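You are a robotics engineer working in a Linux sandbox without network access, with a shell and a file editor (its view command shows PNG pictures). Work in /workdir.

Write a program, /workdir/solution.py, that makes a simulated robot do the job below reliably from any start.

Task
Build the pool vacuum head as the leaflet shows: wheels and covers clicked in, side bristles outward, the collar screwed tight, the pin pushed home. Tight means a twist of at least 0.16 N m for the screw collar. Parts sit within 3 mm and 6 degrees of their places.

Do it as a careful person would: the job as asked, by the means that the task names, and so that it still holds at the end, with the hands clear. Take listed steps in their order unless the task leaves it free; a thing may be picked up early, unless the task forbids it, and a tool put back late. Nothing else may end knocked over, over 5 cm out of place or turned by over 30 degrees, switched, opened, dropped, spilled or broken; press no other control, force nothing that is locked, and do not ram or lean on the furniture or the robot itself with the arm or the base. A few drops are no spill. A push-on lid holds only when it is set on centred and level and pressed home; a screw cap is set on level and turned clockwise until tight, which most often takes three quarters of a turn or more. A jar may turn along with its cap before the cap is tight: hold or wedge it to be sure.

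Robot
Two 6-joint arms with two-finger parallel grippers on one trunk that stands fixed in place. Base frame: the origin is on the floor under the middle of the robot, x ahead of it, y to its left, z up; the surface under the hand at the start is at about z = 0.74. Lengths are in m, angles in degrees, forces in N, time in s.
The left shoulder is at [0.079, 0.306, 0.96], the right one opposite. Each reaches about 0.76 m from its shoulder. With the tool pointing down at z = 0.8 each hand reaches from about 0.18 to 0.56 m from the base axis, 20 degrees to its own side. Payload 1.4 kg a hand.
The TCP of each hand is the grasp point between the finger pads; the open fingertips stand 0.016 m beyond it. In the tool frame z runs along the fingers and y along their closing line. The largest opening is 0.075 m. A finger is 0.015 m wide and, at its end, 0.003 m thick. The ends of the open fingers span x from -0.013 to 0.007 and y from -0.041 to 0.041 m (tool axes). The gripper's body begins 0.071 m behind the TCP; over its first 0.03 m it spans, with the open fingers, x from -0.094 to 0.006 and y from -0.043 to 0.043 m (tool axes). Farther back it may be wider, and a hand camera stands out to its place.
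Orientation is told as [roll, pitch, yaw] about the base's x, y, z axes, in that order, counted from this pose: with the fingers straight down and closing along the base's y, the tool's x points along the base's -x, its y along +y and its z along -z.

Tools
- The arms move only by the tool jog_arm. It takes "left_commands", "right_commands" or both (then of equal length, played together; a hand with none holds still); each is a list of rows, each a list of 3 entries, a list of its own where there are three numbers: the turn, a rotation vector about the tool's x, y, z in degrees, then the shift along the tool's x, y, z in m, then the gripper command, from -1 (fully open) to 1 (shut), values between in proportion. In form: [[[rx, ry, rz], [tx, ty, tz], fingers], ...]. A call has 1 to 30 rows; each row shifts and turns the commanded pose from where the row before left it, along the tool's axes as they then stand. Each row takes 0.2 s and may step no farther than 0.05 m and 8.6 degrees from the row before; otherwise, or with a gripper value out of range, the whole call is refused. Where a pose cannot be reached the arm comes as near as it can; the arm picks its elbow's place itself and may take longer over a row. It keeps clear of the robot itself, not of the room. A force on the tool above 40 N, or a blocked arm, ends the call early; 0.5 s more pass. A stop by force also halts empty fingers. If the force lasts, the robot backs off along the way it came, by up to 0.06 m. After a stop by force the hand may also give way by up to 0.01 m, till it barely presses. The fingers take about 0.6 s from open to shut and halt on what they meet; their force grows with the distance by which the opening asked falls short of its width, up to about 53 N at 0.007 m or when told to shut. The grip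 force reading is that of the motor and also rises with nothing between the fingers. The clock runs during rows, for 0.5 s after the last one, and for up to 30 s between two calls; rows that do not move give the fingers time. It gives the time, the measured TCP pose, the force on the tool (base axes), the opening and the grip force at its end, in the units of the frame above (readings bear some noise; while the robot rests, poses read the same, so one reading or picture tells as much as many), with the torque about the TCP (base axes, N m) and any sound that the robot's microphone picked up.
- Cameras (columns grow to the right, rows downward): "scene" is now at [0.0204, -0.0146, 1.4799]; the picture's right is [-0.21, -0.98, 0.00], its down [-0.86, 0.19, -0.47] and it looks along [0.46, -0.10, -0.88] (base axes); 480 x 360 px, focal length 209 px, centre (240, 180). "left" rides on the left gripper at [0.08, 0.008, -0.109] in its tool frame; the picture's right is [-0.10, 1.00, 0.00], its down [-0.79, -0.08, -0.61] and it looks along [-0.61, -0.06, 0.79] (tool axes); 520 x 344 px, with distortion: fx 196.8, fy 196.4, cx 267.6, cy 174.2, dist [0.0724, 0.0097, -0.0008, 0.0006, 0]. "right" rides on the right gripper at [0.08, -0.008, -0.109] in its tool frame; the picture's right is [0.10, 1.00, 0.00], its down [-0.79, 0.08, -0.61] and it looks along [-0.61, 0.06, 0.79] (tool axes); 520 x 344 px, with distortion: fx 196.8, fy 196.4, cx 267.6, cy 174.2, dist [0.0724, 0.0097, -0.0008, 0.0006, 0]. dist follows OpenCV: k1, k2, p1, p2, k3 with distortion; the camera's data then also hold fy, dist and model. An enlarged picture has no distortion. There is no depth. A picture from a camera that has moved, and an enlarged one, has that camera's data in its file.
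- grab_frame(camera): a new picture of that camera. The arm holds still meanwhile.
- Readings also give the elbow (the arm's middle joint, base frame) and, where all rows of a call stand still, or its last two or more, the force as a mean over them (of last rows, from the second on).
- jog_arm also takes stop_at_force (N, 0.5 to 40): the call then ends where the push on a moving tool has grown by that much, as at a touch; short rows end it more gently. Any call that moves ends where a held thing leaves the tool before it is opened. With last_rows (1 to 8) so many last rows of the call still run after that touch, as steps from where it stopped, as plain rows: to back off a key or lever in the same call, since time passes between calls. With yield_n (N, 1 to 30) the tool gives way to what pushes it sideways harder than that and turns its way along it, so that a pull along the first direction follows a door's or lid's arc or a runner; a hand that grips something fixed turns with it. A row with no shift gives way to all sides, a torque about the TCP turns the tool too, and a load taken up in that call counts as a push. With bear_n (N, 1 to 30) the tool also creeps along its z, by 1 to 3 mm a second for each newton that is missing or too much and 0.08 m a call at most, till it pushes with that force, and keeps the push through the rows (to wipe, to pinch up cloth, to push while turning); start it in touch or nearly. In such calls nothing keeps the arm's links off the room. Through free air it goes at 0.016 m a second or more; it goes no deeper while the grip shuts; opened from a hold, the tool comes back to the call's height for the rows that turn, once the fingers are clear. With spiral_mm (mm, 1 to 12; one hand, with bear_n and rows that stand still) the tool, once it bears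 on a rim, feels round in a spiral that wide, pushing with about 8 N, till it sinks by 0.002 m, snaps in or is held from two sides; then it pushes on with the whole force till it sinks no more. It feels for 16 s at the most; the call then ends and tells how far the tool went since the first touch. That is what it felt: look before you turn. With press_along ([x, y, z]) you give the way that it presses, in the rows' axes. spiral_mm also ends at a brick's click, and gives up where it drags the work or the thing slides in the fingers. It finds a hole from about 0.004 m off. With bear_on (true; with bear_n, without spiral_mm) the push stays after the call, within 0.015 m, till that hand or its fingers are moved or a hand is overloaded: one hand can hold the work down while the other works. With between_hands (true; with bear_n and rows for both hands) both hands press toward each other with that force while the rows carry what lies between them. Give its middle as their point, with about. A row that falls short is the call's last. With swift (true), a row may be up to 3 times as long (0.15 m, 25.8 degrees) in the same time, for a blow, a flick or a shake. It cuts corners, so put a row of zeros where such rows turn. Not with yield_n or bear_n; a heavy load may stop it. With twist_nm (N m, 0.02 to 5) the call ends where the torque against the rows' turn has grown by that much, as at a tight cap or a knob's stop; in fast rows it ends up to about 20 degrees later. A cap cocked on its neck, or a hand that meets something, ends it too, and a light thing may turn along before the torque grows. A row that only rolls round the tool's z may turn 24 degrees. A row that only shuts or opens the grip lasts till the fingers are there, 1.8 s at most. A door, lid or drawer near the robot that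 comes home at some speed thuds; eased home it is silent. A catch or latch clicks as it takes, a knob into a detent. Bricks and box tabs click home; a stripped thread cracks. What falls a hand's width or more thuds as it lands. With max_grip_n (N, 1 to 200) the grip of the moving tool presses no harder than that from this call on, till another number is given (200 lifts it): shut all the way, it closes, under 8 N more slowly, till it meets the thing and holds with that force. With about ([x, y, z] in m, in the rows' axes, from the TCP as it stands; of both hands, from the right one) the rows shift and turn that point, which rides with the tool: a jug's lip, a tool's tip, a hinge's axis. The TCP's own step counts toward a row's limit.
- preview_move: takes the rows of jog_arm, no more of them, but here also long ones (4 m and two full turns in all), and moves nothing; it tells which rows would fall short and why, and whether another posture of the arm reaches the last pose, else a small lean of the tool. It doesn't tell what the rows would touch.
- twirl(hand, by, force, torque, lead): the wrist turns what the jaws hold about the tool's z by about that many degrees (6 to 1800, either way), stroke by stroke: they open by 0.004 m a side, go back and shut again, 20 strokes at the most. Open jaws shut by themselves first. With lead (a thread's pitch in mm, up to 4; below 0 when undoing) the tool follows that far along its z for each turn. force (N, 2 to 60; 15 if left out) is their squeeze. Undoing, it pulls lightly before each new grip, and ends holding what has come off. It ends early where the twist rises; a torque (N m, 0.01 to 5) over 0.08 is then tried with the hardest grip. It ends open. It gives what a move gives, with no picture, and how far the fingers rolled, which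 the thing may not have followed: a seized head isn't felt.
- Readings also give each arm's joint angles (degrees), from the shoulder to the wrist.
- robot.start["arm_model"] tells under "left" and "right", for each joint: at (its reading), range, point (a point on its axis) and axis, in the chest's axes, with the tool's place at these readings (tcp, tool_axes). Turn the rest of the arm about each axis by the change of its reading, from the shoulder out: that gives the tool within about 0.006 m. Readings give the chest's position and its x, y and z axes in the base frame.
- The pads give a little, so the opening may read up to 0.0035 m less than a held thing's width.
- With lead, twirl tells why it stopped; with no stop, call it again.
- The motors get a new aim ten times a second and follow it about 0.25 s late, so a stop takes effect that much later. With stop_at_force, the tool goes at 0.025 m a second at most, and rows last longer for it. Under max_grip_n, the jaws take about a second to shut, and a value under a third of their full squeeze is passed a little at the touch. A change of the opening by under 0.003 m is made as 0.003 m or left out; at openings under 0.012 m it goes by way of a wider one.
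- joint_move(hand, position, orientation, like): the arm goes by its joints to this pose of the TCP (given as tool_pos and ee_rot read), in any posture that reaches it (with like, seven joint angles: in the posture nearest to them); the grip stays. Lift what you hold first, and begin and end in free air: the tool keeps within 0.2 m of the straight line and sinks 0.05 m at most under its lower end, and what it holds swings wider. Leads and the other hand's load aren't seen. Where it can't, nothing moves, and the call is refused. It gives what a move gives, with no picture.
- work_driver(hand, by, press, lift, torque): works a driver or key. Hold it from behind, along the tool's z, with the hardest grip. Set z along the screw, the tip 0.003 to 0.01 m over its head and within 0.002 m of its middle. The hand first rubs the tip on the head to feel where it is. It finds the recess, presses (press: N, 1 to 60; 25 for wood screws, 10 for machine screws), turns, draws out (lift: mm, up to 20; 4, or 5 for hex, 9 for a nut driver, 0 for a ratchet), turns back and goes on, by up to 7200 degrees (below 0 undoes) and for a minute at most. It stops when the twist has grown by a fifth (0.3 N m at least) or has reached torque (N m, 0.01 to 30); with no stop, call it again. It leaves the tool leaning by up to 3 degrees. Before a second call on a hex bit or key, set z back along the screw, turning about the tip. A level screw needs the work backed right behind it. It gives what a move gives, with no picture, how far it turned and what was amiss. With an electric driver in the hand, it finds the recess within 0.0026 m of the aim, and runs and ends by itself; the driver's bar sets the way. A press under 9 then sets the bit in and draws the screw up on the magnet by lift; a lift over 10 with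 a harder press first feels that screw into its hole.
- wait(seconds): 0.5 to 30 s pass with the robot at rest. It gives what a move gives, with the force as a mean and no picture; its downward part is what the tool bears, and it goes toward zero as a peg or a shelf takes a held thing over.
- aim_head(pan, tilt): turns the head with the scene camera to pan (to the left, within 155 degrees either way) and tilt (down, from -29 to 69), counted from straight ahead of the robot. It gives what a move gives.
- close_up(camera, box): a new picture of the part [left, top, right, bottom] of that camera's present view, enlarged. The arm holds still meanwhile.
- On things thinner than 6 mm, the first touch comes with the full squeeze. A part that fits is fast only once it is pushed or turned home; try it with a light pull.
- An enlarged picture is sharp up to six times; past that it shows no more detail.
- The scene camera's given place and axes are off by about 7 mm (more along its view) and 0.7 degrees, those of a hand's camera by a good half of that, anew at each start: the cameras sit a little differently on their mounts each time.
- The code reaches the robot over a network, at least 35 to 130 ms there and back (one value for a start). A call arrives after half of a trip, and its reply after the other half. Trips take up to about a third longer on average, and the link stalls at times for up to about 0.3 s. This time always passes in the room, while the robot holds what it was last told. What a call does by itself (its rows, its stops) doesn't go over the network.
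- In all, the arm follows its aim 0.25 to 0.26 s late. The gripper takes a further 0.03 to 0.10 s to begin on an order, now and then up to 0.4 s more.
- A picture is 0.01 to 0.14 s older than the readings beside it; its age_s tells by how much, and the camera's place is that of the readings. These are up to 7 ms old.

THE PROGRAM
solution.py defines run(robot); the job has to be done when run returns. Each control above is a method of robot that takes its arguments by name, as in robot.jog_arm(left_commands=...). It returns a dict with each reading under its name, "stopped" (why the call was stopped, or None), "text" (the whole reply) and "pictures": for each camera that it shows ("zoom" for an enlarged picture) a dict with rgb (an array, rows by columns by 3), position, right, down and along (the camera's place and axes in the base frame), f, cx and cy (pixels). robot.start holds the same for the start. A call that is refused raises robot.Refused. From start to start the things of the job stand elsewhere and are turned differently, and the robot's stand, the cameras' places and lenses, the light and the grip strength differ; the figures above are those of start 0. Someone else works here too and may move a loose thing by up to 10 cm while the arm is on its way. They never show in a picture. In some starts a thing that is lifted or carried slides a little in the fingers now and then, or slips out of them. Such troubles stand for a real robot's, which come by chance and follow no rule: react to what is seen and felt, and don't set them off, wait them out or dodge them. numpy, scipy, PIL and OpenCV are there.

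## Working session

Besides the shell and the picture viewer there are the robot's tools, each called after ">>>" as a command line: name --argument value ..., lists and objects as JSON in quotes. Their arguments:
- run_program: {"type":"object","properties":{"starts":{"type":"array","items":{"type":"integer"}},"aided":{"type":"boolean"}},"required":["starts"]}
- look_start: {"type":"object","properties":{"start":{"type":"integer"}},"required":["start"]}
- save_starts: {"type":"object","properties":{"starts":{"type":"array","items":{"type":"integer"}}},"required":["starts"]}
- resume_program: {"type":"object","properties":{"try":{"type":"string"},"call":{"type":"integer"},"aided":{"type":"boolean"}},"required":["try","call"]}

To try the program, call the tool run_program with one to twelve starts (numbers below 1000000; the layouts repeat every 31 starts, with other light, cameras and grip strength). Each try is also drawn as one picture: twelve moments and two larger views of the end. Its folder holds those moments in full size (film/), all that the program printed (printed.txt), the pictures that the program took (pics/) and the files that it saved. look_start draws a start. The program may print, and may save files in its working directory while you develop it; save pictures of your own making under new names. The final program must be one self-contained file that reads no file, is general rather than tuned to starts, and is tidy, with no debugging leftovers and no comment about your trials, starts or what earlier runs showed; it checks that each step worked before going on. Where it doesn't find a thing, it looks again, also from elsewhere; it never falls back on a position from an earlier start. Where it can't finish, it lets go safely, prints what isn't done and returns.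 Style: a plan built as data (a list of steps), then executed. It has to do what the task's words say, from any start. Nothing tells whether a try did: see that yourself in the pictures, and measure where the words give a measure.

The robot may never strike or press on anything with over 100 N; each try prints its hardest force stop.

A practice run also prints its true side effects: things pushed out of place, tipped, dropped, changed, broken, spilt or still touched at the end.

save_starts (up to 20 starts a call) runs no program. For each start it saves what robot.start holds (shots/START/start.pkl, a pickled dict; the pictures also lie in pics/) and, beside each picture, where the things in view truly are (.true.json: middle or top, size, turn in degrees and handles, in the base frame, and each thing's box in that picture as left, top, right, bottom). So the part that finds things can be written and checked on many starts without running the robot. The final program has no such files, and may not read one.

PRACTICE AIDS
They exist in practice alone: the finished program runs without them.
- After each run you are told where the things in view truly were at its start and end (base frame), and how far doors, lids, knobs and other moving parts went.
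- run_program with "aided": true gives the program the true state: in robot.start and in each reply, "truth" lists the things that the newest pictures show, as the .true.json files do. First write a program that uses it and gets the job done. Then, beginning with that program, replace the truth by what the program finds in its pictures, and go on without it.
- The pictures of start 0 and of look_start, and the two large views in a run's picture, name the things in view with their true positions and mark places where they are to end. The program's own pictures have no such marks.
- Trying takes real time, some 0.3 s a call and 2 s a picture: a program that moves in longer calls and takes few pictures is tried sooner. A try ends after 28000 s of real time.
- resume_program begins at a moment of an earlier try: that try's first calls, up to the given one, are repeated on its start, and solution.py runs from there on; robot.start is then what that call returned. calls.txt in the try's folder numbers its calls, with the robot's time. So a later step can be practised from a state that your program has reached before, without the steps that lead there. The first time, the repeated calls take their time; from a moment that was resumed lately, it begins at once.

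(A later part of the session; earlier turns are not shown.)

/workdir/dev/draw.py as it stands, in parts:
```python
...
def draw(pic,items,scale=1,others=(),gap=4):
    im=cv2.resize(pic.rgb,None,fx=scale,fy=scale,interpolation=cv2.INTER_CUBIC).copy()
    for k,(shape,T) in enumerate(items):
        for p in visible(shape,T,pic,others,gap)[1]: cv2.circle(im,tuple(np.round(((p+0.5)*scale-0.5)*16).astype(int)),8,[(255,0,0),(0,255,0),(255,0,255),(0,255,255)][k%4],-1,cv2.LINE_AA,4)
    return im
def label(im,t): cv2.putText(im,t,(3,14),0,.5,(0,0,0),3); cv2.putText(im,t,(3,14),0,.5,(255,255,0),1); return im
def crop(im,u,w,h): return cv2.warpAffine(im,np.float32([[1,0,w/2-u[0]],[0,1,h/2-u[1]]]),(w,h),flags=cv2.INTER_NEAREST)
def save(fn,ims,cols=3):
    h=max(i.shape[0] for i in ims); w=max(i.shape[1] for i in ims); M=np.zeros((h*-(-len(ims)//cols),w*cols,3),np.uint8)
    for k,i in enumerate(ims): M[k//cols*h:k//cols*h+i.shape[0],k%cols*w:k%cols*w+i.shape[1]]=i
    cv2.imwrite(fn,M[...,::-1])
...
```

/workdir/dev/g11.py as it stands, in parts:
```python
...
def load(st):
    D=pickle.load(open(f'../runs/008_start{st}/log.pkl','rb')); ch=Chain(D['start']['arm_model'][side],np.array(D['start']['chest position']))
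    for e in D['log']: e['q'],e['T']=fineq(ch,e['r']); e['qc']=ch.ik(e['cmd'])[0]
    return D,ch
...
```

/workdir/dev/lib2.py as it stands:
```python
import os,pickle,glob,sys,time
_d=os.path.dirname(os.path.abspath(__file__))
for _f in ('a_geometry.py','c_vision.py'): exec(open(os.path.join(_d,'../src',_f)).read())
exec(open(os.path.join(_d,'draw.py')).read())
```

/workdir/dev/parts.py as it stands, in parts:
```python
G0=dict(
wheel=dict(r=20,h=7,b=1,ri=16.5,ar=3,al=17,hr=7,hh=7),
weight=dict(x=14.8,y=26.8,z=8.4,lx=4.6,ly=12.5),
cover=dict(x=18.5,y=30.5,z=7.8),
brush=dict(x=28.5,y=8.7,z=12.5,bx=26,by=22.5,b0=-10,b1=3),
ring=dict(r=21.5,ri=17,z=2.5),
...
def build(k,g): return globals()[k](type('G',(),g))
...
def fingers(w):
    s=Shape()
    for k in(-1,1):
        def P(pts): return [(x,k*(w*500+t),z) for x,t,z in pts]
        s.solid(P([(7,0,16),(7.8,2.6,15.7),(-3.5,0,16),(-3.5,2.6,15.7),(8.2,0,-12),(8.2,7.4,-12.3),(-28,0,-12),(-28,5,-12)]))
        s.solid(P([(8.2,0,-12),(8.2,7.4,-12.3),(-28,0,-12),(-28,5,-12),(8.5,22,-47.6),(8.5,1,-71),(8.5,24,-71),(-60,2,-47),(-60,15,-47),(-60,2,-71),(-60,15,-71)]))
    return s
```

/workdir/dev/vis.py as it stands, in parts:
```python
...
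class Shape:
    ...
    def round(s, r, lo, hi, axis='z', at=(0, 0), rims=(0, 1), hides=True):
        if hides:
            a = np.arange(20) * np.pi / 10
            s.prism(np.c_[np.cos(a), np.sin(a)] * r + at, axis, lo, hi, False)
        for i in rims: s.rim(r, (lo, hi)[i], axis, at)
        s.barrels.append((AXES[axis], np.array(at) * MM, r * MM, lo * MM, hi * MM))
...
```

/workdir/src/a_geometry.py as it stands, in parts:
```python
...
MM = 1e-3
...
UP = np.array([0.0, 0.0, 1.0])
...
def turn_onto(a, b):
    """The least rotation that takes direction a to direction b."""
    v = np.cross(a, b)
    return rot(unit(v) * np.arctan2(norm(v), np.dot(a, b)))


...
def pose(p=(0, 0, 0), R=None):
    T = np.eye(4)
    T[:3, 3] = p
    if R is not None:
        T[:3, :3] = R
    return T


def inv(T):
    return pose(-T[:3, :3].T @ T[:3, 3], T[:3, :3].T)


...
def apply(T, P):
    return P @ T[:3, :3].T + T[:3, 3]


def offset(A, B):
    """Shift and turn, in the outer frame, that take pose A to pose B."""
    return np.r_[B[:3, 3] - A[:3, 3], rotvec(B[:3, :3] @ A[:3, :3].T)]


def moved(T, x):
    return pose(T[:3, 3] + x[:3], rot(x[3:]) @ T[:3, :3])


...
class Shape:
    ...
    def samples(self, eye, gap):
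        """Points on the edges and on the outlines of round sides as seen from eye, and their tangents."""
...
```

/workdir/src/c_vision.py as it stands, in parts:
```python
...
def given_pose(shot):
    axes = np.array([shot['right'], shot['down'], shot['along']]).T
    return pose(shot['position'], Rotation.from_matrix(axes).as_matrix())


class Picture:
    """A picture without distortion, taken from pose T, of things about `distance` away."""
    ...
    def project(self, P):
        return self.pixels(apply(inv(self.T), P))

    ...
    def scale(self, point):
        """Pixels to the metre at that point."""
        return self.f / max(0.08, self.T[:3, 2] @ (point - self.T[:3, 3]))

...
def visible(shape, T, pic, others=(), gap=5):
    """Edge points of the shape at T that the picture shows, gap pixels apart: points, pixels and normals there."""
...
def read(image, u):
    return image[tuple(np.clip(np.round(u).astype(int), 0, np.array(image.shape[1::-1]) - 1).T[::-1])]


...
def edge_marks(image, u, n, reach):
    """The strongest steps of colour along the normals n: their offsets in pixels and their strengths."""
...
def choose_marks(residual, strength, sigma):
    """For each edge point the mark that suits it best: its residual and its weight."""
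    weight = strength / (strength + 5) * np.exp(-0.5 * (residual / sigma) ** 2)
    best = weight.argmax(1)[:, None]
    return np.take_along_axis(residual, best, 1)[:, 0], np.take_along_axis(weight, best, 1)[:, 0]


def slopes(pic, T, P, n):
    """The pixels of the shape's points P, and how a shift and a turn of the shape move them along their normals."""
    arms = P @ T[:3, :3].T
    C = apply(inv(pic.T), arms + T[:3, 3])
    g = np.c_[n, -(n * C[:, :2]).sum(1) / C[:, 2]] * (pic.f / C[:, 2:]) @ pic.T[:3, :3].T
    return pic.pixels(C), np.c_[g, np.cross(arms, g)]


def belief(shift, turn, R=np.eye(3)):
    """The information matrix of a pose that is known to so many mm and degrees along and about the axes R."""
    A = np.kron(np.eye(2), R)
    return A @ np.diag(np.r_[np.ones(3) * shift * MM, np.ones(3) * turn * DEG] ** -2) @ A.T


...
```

```bash
cd /workdir/dev && cat > h2.py <<'EOF'
from lib2 import *
exec(open('parts.py').read())
V=pickle.load(open('../tmp/h1.pkl','rb')); F=fingers(.075)
for name,kinds in (('a',('wheel','weight','cover','brush')),('b',('ring','swivel','collar','fork','pin'))):
    ims=[]
    for k in kinds:
        s=build(k,G0[k]); vs=sorted(V[k],key=lambda v:-v['q']); print(k,len(vs),vs[0]['z']['rgb'].shape,vs[0]['z']['f'])
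        for v in [vs[i] for i in np.linspace(0,len(vs)-1,4).astype(int)]:
            pic=Picture(v['z'],given_pose(v['z']),.2); u=pic.project(v['T'][:3,3]); sc=1 if k=='fork' else 1.5
            ims.append(label(crop(draw(pic,[(s,v['T'])],sc,[(F,v['tool'])],gap=8),u*sc,380,300),'%s %.2f'%(k,v['q'])))
    save(f'../tmp/{name}.png',ims,4)
EOF
python h2.py
```

```text
wheel 20 (347, 520, 3) 632.1
weight 11 (347, 520, 3) 689.7
cover 10 (347, 520, 3) 676.5
brush 8 (347, 520, 3) 651.4
ring 10 (347, 520, 3) 685.1
swivel 4 (347, 520, 3) 667.7
collar 6 (347, 520, 3) 659.8
fork 6 (347, 520, 3) 454.2
pin 12 (347, 520, 3) 659.5
```

View /workdir/start0/pics/000_scene.png

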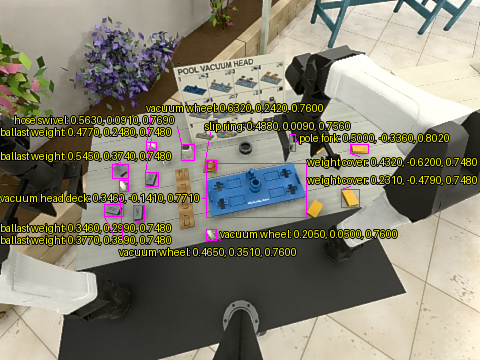

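View /workdir/tmp/a.png

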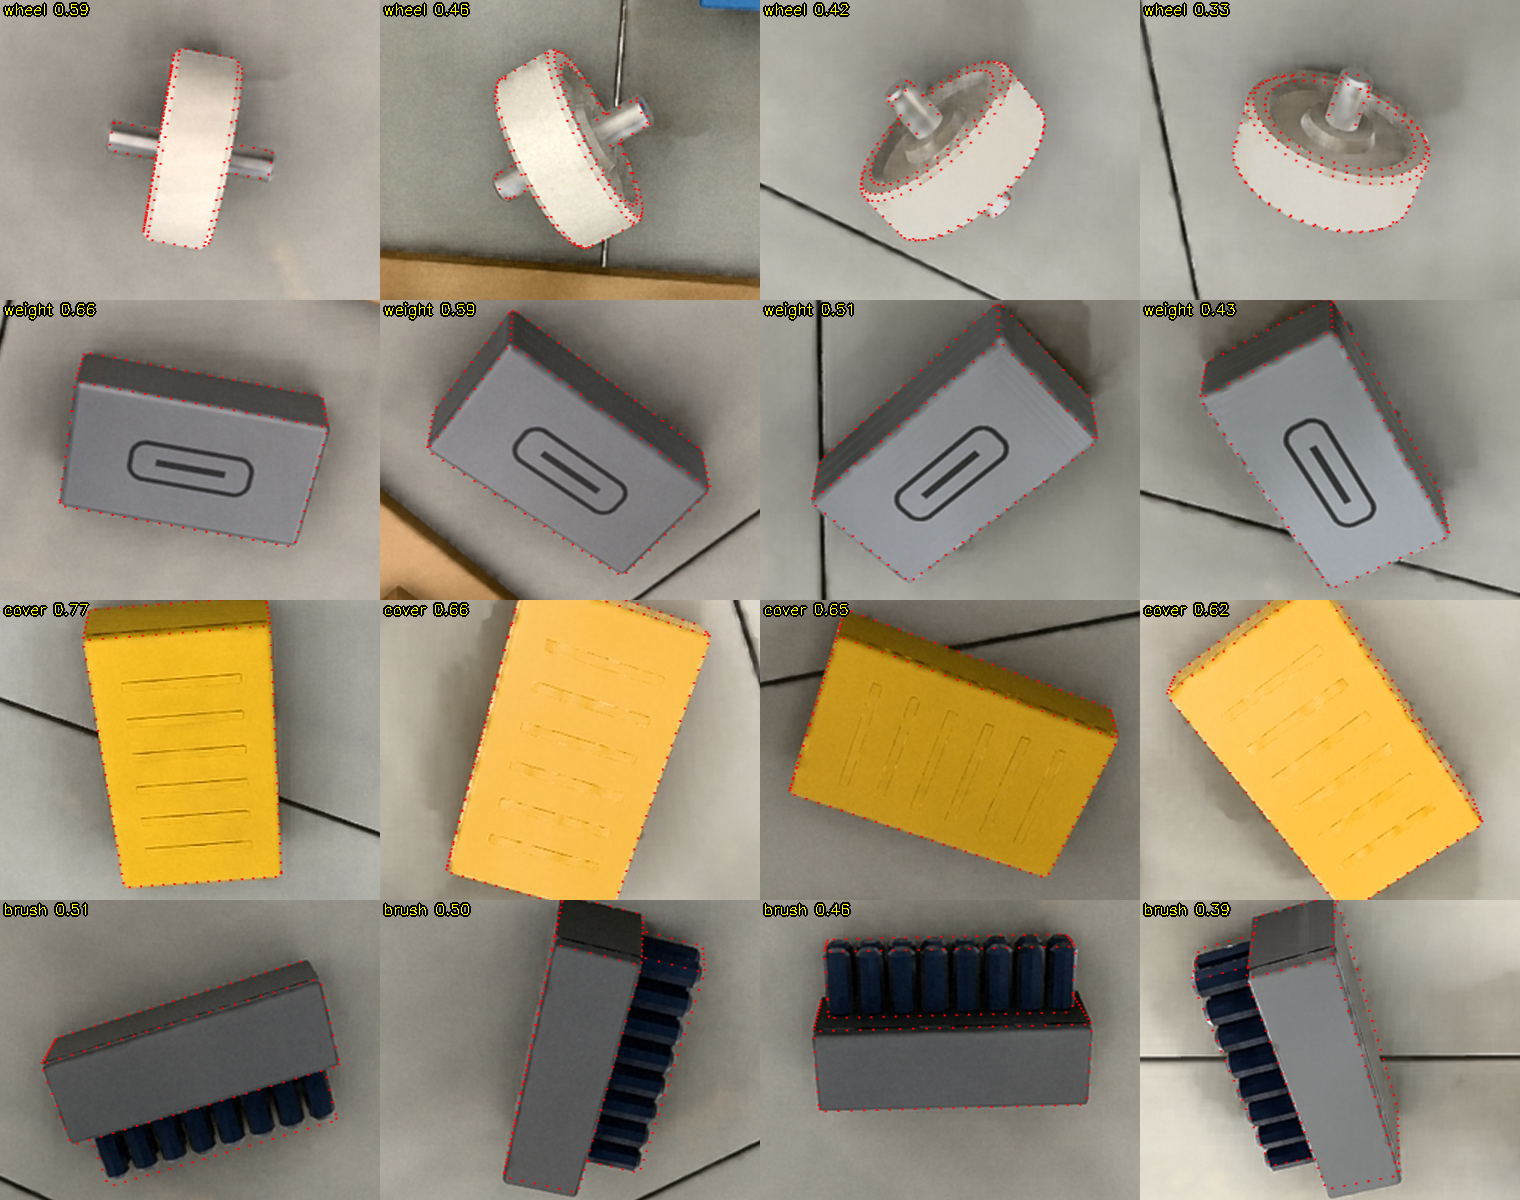

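View /workdir/tmp/b.png

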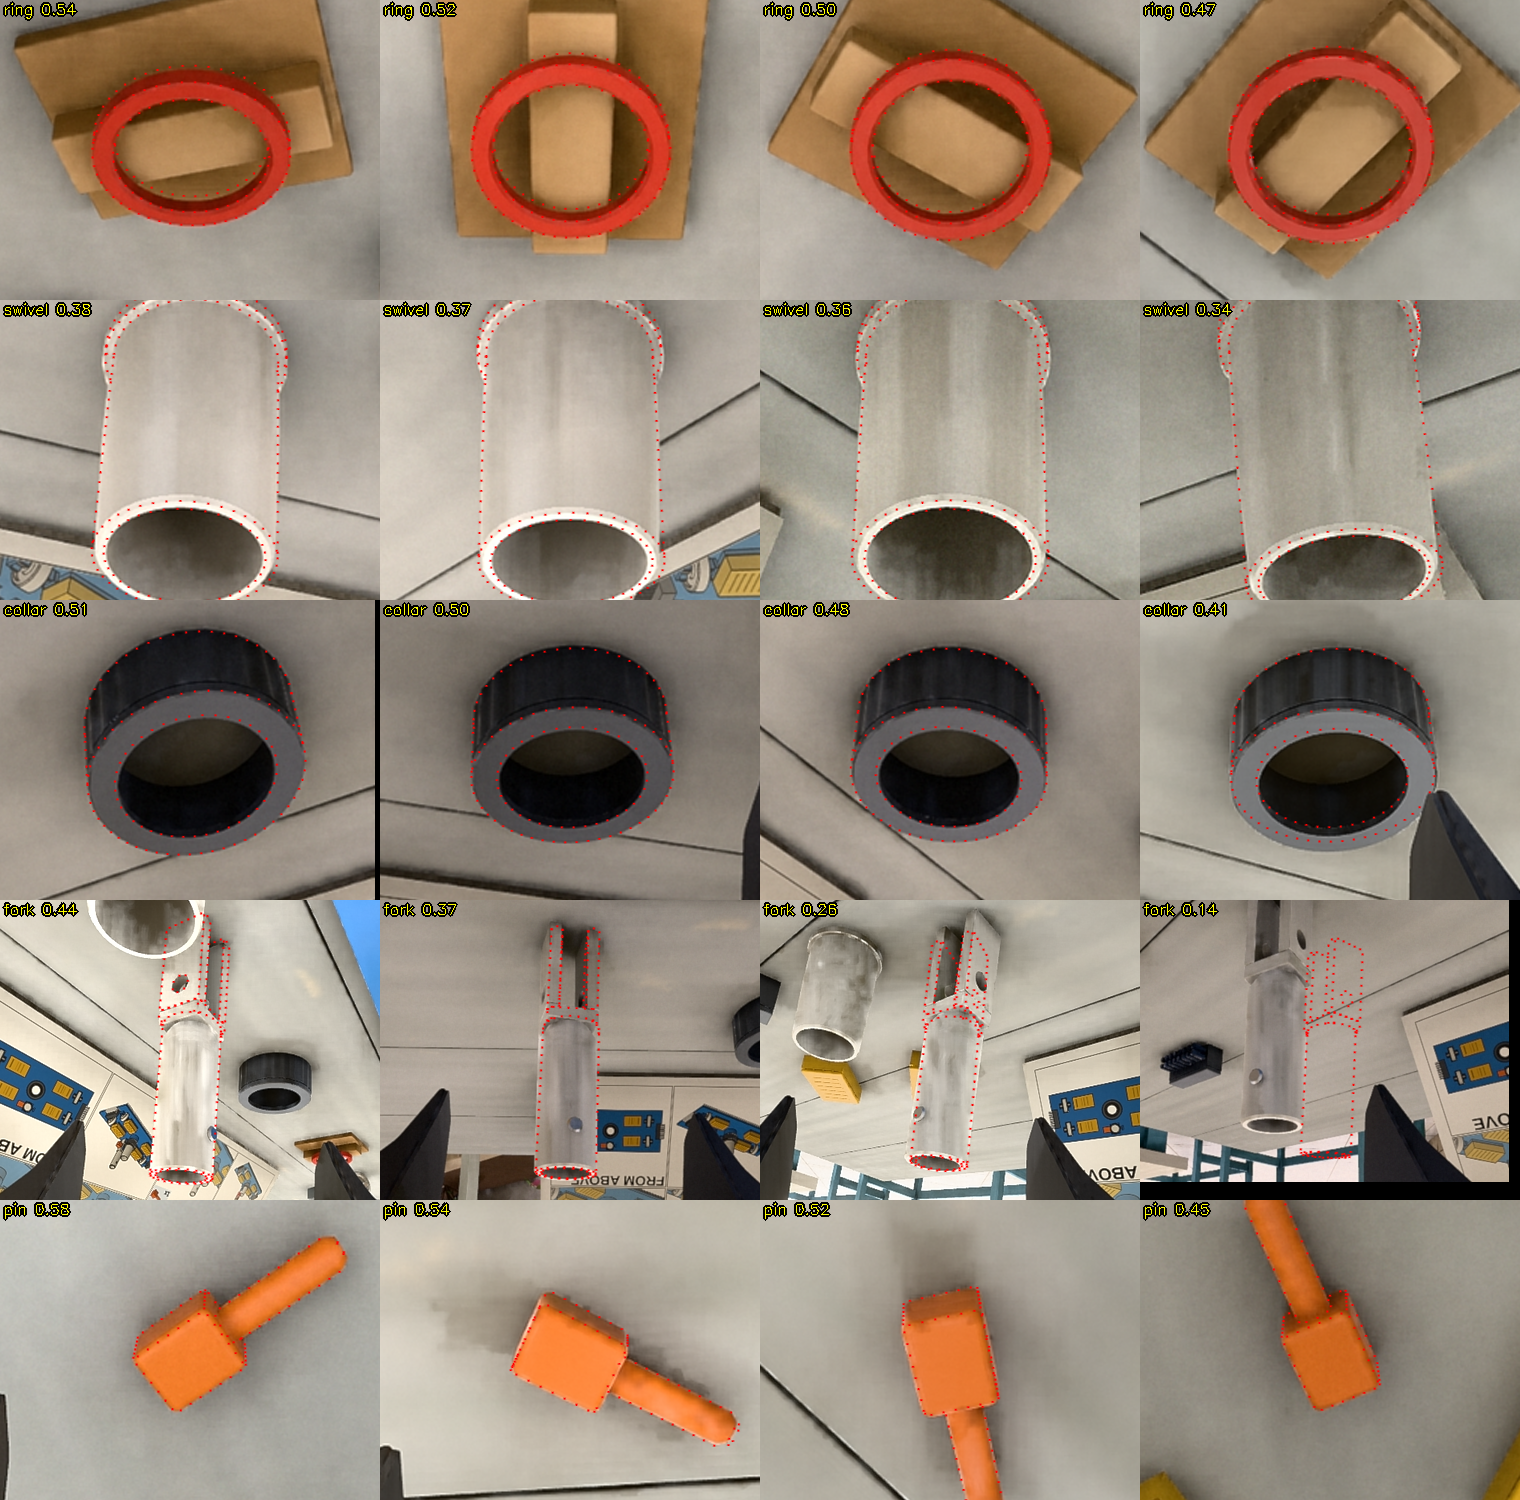

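```bash
cd /workdir/dev && cat > geofit2.py <<'EOF'
from lib2 import *
from scipy.spatial import cKDTree
def geofit(build,g,free,views,reach,iters=3,prior=1.5,g0=None):
    """views: dict(T, pics, others, info, prior)."""
    g=dict(g); n=len(free); g0=np.array([(g0 or g)[k] for k in free],float)
    for it in range(iters):
        s=build(g); sp=[build({**g,k:g[k]+1e-3}) for k in free]; blocks=[]
        for v in views:
            rows=[]
            for pic in v['pics']:
                P,u,nn=visible(s,v['T'],pic,v['others'],4)
                if len(P)==0: continue
                eye=apply(inv(v['T']),pic.T[:3,3]); gp=4/pic.scale(v['T'][:3,3]); A=s.samples(eye,gp)[0]; i=cKDTree(A).query(P)[1]
                _,J=slopes(pic,v['T'],P,nn); Jg=np.zeros((len(P),n))
                for j,x in enumerate(sp):
                    Q=x.samples(eye,gp)[0]
                    if len(Q)==len(A): Jg[:,j]=np.clip(((Q[i]-P)@v['T'][:3,:3].T*J[:,:3]).sum(1)/1e-3,-50,50)
                rch=max(2,round(reach*MM*pic.scale(v['T'][:3,3])))
                off,w=edge_marks(pic.image,u,nn,rch); rows.append((J,Jg,off,w,np.full(len(P),float(rch))))
            blocks.append([np.concatenate(x) for x in zip(*rows)] if rows else None)
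        xg=np.zeros(n); xs=[np.zeros(6) for _ in views]; cur=np.array([g[k] for k in free])
        for f in np.geomspace(.6,.25,5):
            S=np.eye(n)/prior**2; bs=(g0-cur)/prior**2; keep=[]; Q=[]
            for B,x,v in zip(blocks,xs,views):
                if B is None: keep.append(None); continue
                J,Jg,off,w,rch=B; pred=J@x+Jg@xg; sig=np.maximum(.7,f*rch)[:,None]
                r,like=choose_marks(off-pred[:,None],w,sig); k=like/(4*sig[:,0]**2); y=r+pred; Q.append(like); v['q']=like.mean()
                H=(J.T*k)@J+v['info']; C=(J.T*k)@Jg; b=J.T@(k*y)+v['info']@offset(v['T'],v['prior']); Hi=np.linalg.inv(H)
                S+=(Jg.T*k)@Jg-C.T@Hi@C; bs=bs+Jg.T@(k*y)-C.T@Hi@b; keep.append((Hi,C,b))
            xg=np.linalg.solve(S,bs); xs=[np.zeros(6) if K is None else K[0]@(K[2]-K[1]@xg) for K in keep]
        for k,d in zip(free,xg): g[k]=float(g[k]+d)
        for v,x in zip(views,xs): v['T']=moved(v['T'],x)
    return g,np.concatenate(Q).mean()
def pg(g): return 'dict('+','.join('%s=%.2f'%kv for kv in g.items())+')'
EOF
cat > h3.py <<'EOF'
from geofit2 import *
exec(open('parts.py').read())
V=pickle.load(open('../tmp/h1.pkl','rb')); F=fingers(.075)
G0['ring']['z']=2; G0['collar']['z']=11.5
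FIX=dict(wheel=['r','hr','hh'],weight=['y','lx','ly'],cover=['y'],brush=['x'],ring=['r'],swivel=['z'],collar=['r','t'],fork=['z'],pin=['t'])
G={}
for k in V:
    vs=[v for v in V[k] if v['q']>.3]
    for v in vs: v['pics']=[Picture(v['z'],given_pose(v['z']),.2)]; v['others']=[(F,v['tool'])]; v['prior']=pose(v['T'][:3,3],v['T'][:3,:3] if k=='wheel' else turn_onto(v['T'][:3,2],UP)@v['T'][:3,:3]); v['info']=belief(15,4)
    g=G0[k]
    for reach in(3,2,1.2,.7,.5):
        g,q=geofit(lambda g:build(k,g),g,[a for a in g if a not in FIX[k]],vs,reach,g0=G0[k],prior=3)
    print(k,'%.2f'%q,pg(g)); G[k]=g; V[k]=vs
pickle.dump((G,{k:[{a:b for a,b in v.items() if a not in('pics','others')} for v in V[k]] for k in V}),open('../tmp/h3.pkl','wb'))
EOF
OMP_NUM_THREADS=1 python h3.py; python - <<'EOF'
import json,glob,collections
S=collections.defaultdict(set)
for f in glob.glob('/workdir/shots/*/pics/*.true.json'):
    for t in json.load(open(f)):
        S[t['name']].add((tuple(t.get('size',[])),t['centre'][2]))
for k,v in S.items(): print(k,sorted(v)[:6])
print(json.load(open('/workdir/shots/0/pics/000_scene.true.json'))[:2])
EOF
```

```text
wheel 0.57 dict(r=20.00,h=7.06,b=1.21,ri=15.88,ar=3.49,al=17.39,hr=7.00,hh=7.00)
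weight 0.53 dict(x=14.82,y=26.80,z=8.45,lx=4.60,ly=12.50)
cover 0.69 dict(x=18.42,y=30.50,z=7.49)
brush 0.57 dict(x=28.50,y=8.33,z=11.84,bx=25.55,by=21.17,b0=-8.46,b1=1.48)
ring 0.67 dict(r=21.50,ri=16.93,z=1.78)
swivel 0.53 dict(r=20.40,ri=16.75,z=29.50,fr=22.91,fh=0.06)
collar 0.70 dict(r=27.50,ri=19.90,z=11.88,t=3.00)
fork 0.41 dict(z=62.00,r=14.31,ri=11.29,px=10.79,p0=6.47,p1=12.29,ph=45.34,bx=10.65,bh=8.22,hz=34.35,hr=4.32)
pin 0.55 dict(x=7.62,y=9.53,r=3.88,l=38.00,t=39.50,tr=2.39)Traceback (most recent call last):
  File "<stdin>", line 5, in <module>
TypeError: string indices must be integers, not 'str'
```

```bash
cd /workdir/dev && python - <<'EOF'
import json,glob,collections,pickle
S=collections.defaultdict(set)
for f in glob.glob('/workdir/runs/009*/scene.pkl'):
    D=pickle.load(open(f,'rb'))
    for t in D['truth']:
        S[t['name']].add((tuple(t.get('size',[])),t['centre'][2]))
for k,v in S.items(): print(k,sorted(v)[:4])
print(D['truth'][:2], D.keys())
EOF
cat > h4.py <<'EOF'
from lib2 import *
exec(open('parts.py').read())
G,V=pickle.load(open('../tmp/h3.pkl','rb')); F=fingers(.075); ims=[]
for k,n in (('wheel',2),('swivel',2),('brush',2),('fork',3)):
    vs=sorted(V[k],key=lambda v:-v['q']); s=build(k,G[k])
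    for v in [vs[i] for i in np.linspace(0,len(vs)-1,n).astype(int)]:
        pic=Picture(v['z'],given_pose(v['z']),.2); u=pic.project(v['T'][:3,3]); sc=1.5 if k in('fork','swivel') else 2
        ims.append(label(crop(draw(pic,[(s,v['T'])],sc,[(F,v['tool'])],gap=10),u*sc,460,500),'%s %.2f'%(k,v['q'])))
save(f'../tmp/a.png',ims,3)
EOF
python h4.py
```

```text
vacuum head deck [((0.36, 0.15, 0.063), 0.771)]
ballast weight [((0.054, 0.03, 0.017), 0.748)]
side brush [((0.031, 0.057, 0.025), 0.752)]
slip ring [((0.043, 0.043, 0.005), 0.756)]
hose swivel [((0.043, 0.043, 0.059), 0.769)]
pole fork [((0.028, 0.028, 0.124), 0.802)]
fork pin [((0.049, 0.016, 0.016), 0.748)]
vacuum wheel [((0.036, 0.04, 0.04), 0.757), ((0.036, 0.04, 0.04), 0.76), ((0.036, 0.04, 0.04), 0.766)]
weight cover [((0.061, 0.037, 0.016), 0.748)]
[{'name': 'vacuum head deck', 'centre': [0.381, 0.106, 0.771], 'size': [0.36, 0.15, 0.063], 'yaw': -90.0, 'tilt': 0, 'foot_top_z': [0.74, 0.803]}, {'name': 'ballast weight', 'centre': [0.548, 0.512, 0.748], 'size': [0.054, 0.03, 0.017], 'yaw': -25.0, 'tilt': 0, 'foot_top_z': [0.74, 0.757]}] dict_keys(['wide', 'tiles', 'truth'])
```

View /workdir/tmp/a.png

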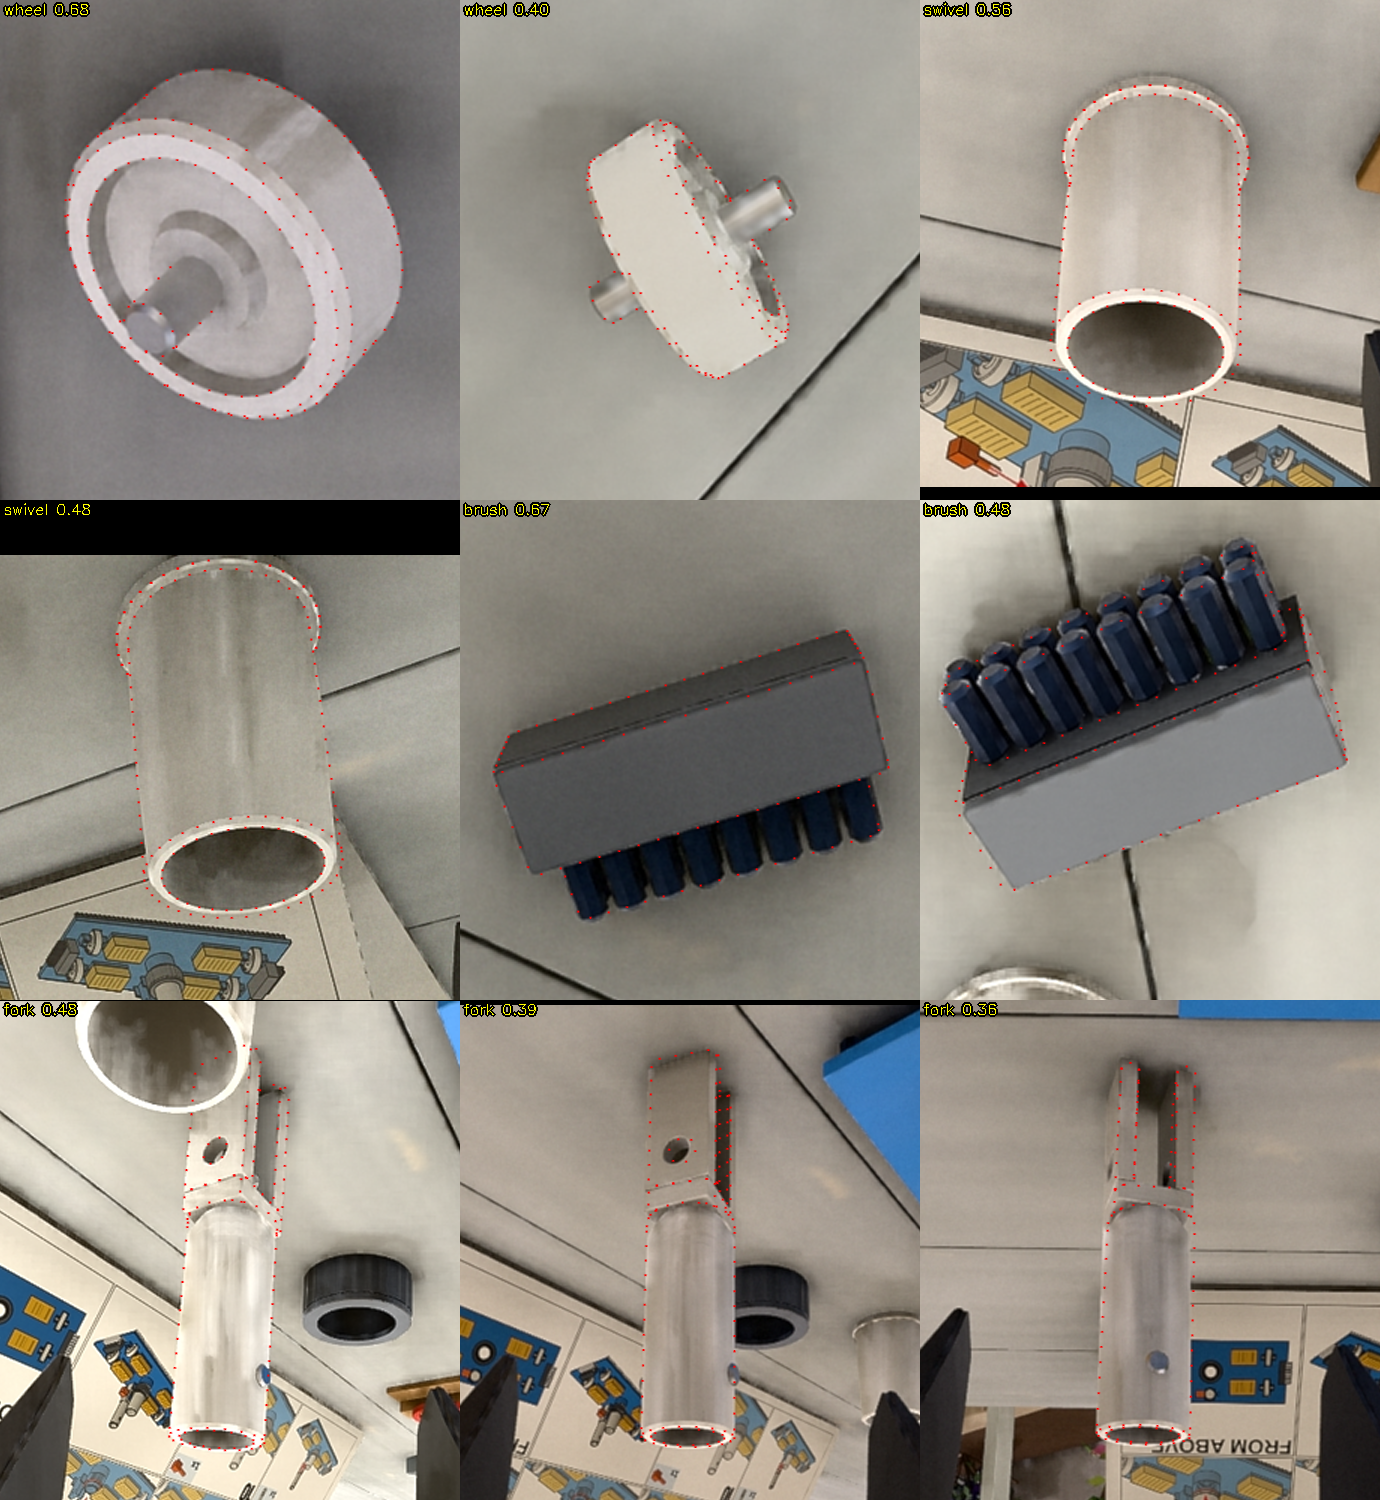

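```bash
cd /workdir/dev && cat >> lib2.py <<'EOF'
def mosaic0(D):
    t=D['tiles']; w=D['wide']; out=[]
    for k,z in enumerate(t):
        x,y=k%4*120,100+k//4*90; a=w['rgb'][y:y+90,x:x+120].astype(np.float32); b=cv2.resize(z['rgb'],(120,90),interpolation=cv2.INTER_AREA).astype(np.float32)
        out.append(np.clip(z['rgb']*np.median((a+5)/(b+5),(0,1)),0,255).astype(np.uint8))
    return dict(t[0],rgb=np.vstack([np.hstack(out[:4]),np.hstack(out[4:])]))
EOF
cat > h5.py <<'EOF'
from lib2 import *
ims=[]
for st in (31,38,45):
    D=pickle.load(open(f'../runs/009_start{st}/scene.pkl','rb')); m=mosaic0(D); ims.append(m['rgb'][40:600,160:1860])
save('../tmp/a.png',ims,1)
EOF
python h5.py
```

```text
(no output)
```

View /workdir/tmp/a.png

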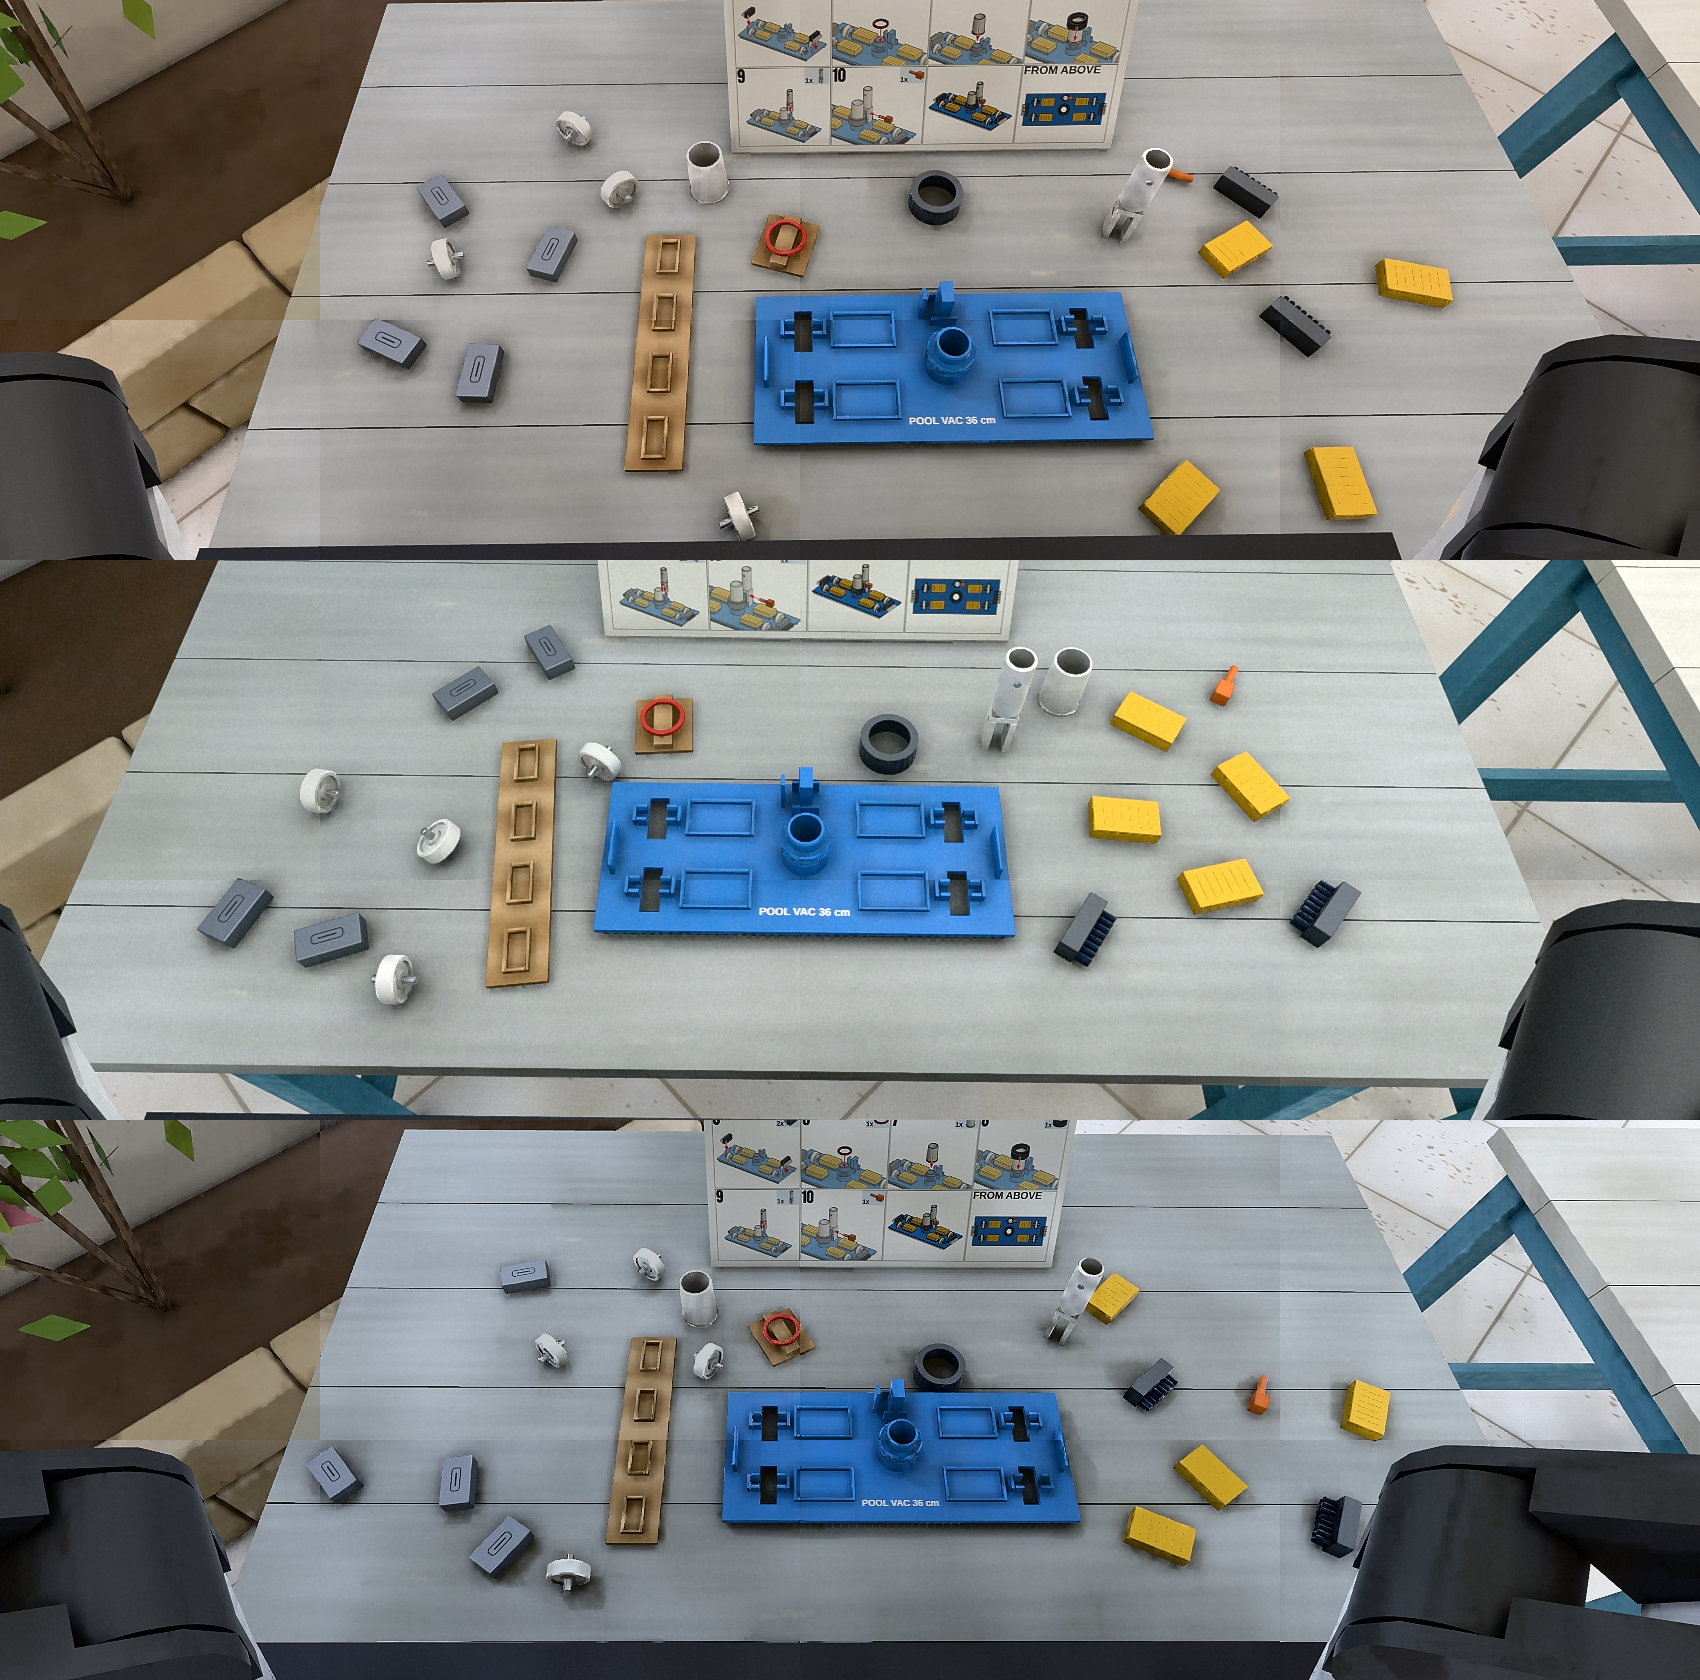

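```bash
cd /workdir && ls runs/002_start0/pics runs/003_start0/pics runs/004_start13/pics | head -60; python - <<'EOF'
import pickle,cv2,numpy as np
D=pickle.load(open('runs/009_start31/scene.pkl','rb'))
m=np.hstack([t['rgb'] for t in D['tiles'][:4]])
cv2.imwrite('tmp/a.png',cv2.resize(m[90:195,885:1290],None,fx=3.5,fy=3.5,interpolation=cv2.INTER_CUBIC)[...,::-1])
EOF
```

```text
runs/002_start0/pics:
000_left.json
000_left.png
000_right.json
000_right.png
000_scene.json
000_scene.png
001_zoom.json
001_zoom.png
002_zoom.json
002_zoom.png
003_zoom.json
003_zoom.png
004_zoom.json
004_zoom.png
005_zoom.json
005_zoom.png
006_zoom.json
006_zoom.png
007_zoom.json
007_zoom.png
008_zoom.json
008_zoom.png
009_zoom.json
009_zoom.png

runs/003_start0/pics:
000_left.json
000_left.png
000_right.json
000_right.png
000_scene.json
000_scene.png
017_right.json
017_right.png
018_zoom.json
018_zoom.png
019_zoom.json
019_zoom.png

runs/004_start13/pics:
000_left.json
000_left.png
000_right.json
000_right.png
000_scene.json
000_scene.png
002_right.json
002_right.png
003_zoom.json
003_zoom.png
004_zoom.json
004_zoom.png
007_right.json
007_right.png
008_zoom.json
008_zoom.png
009_zoom.json
009_zoom.png
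011_right.json
```

```bash
cd /workdir && python - <<'EOF'
import cv2,glob,numpy as np
fs=sorted(glob.glob('runs/004_start13/pics/*zoom.png'))+sorted(glob.glob('runs/003_start0/pics/*zoom.png'))+sorted(glob.glob('runs/002_start0/pics/*zoom.png'))
print(len(fs))
ims=[]
for f in fs[:40]:
    im=cv2.resize(cv2.imread(f),(200,140),interpolation=cv2.INTER_AREA); cv2.putText(im,f[5:8]+f[-13:-9],(2,12),0,.45,(0,0,255),1); ims.append(im)
while len(ims)%7: ims.append(ims[0]*0)
cv2.imwrite('tmp/b.png',np.vstack([np.hstack(ims[i:i+7]) for i in range(0,len(ims),7)]))
EOF
```

```text
107
```

View /workdir/tmp/b.png

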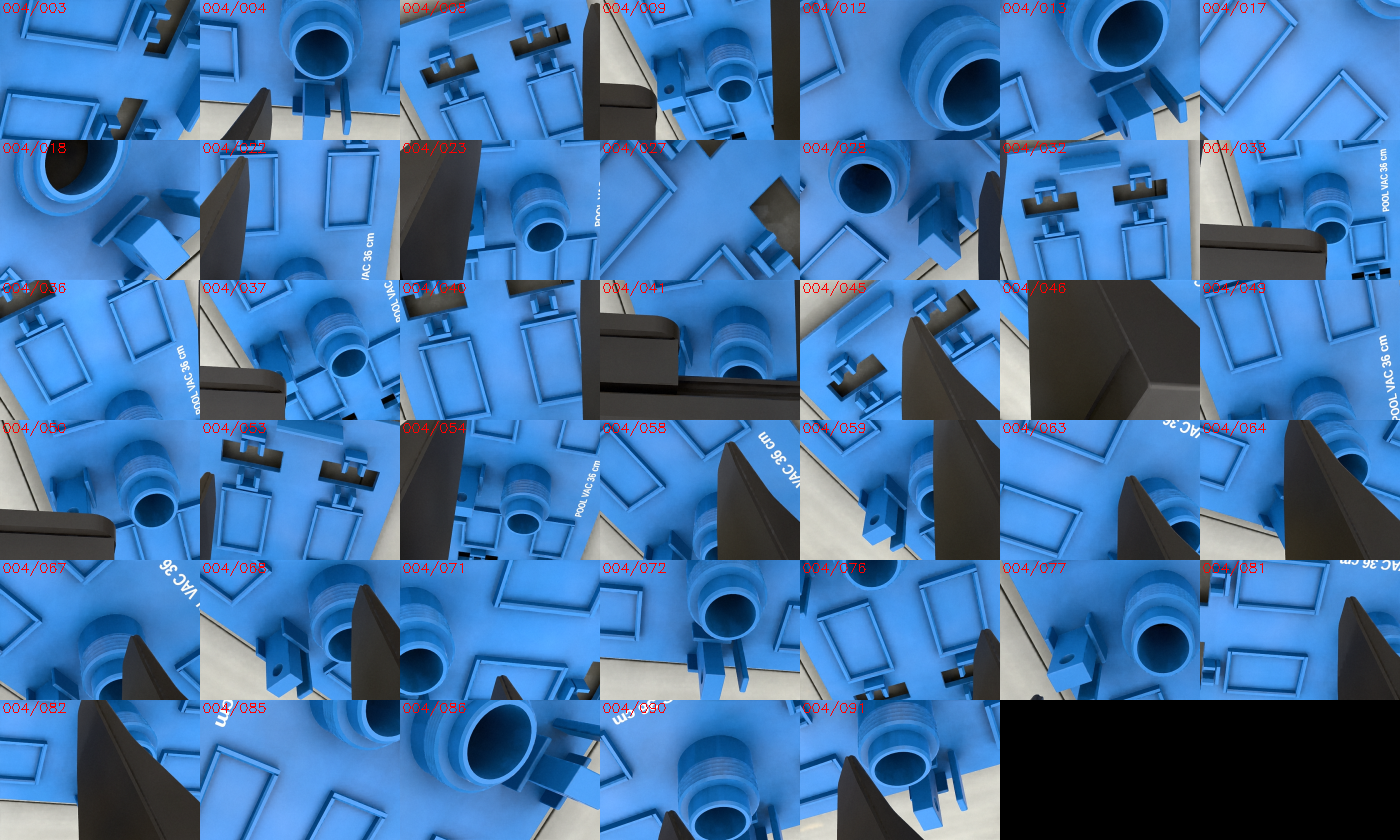

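```bash
cd /workdir && python - <<'EOF'
import cv2,glob,numpy as np
fs=sorted(glob.glob('runs/003_start0/pics/*zoom.png'))
print([cv2.imread(f).shape for f in fs])
cv2.imwrite('tmp/b.png',np.hstack([cv2.resize(cv2.imread(f),None,fx=1.4,fy=1.4,interpolation=cv2.INTER_CUBIC) for f in fs]))
EOF
```

```text
[(347, 520, 3), (347, 520, 3)]
```

View /workdir/tmp/b.png

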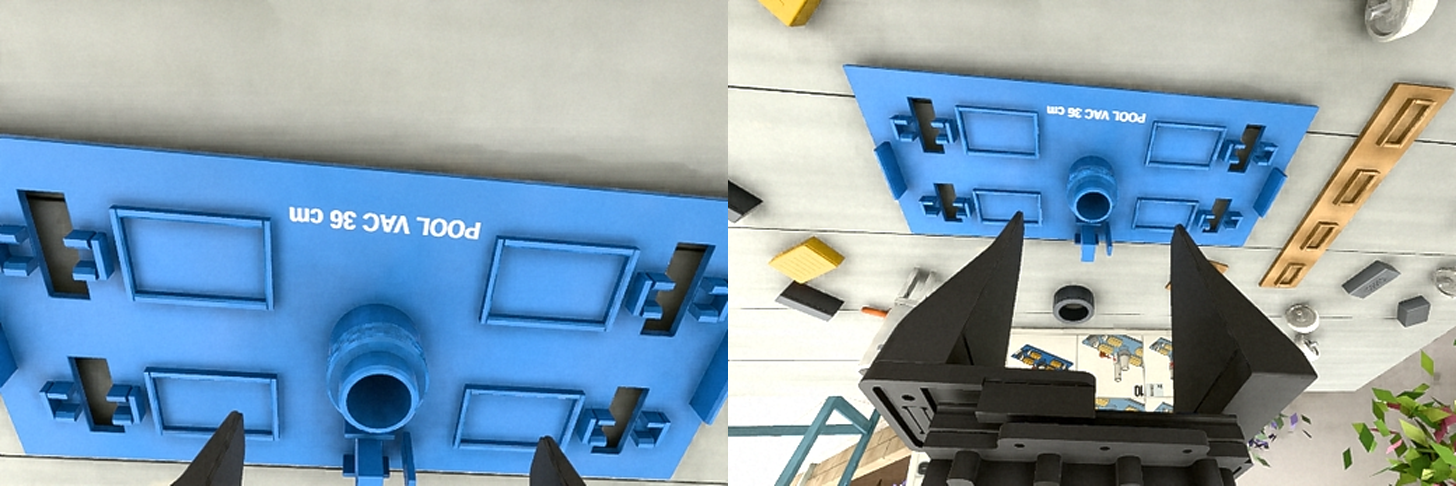

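```bash
cd /workdir && python - <<'EOF'
import cv2,glob,numpy as np,pickle
fs=sorted(glob.glob('runs/002_start0/pics/*zoom.png'))
ims=[cv2.resize(cv2.imread(f),(160,120),interpolation=cv2.INTER_AREA) for f in fs]
a=cv2.imread('tmp/a.png'); b=np.hstack(ims); M=np.zeros((a.shape[0]+120,max(a.shape[1],b.shape[1]),3),np.uint8); M[:a.shape[0],:a.shape[1]]=a; M[a.shape[0]:,:b.shape[1]]=b
cv2.imwrite('tmp/b.png',M)
EOF
```

```text
(no output)
```

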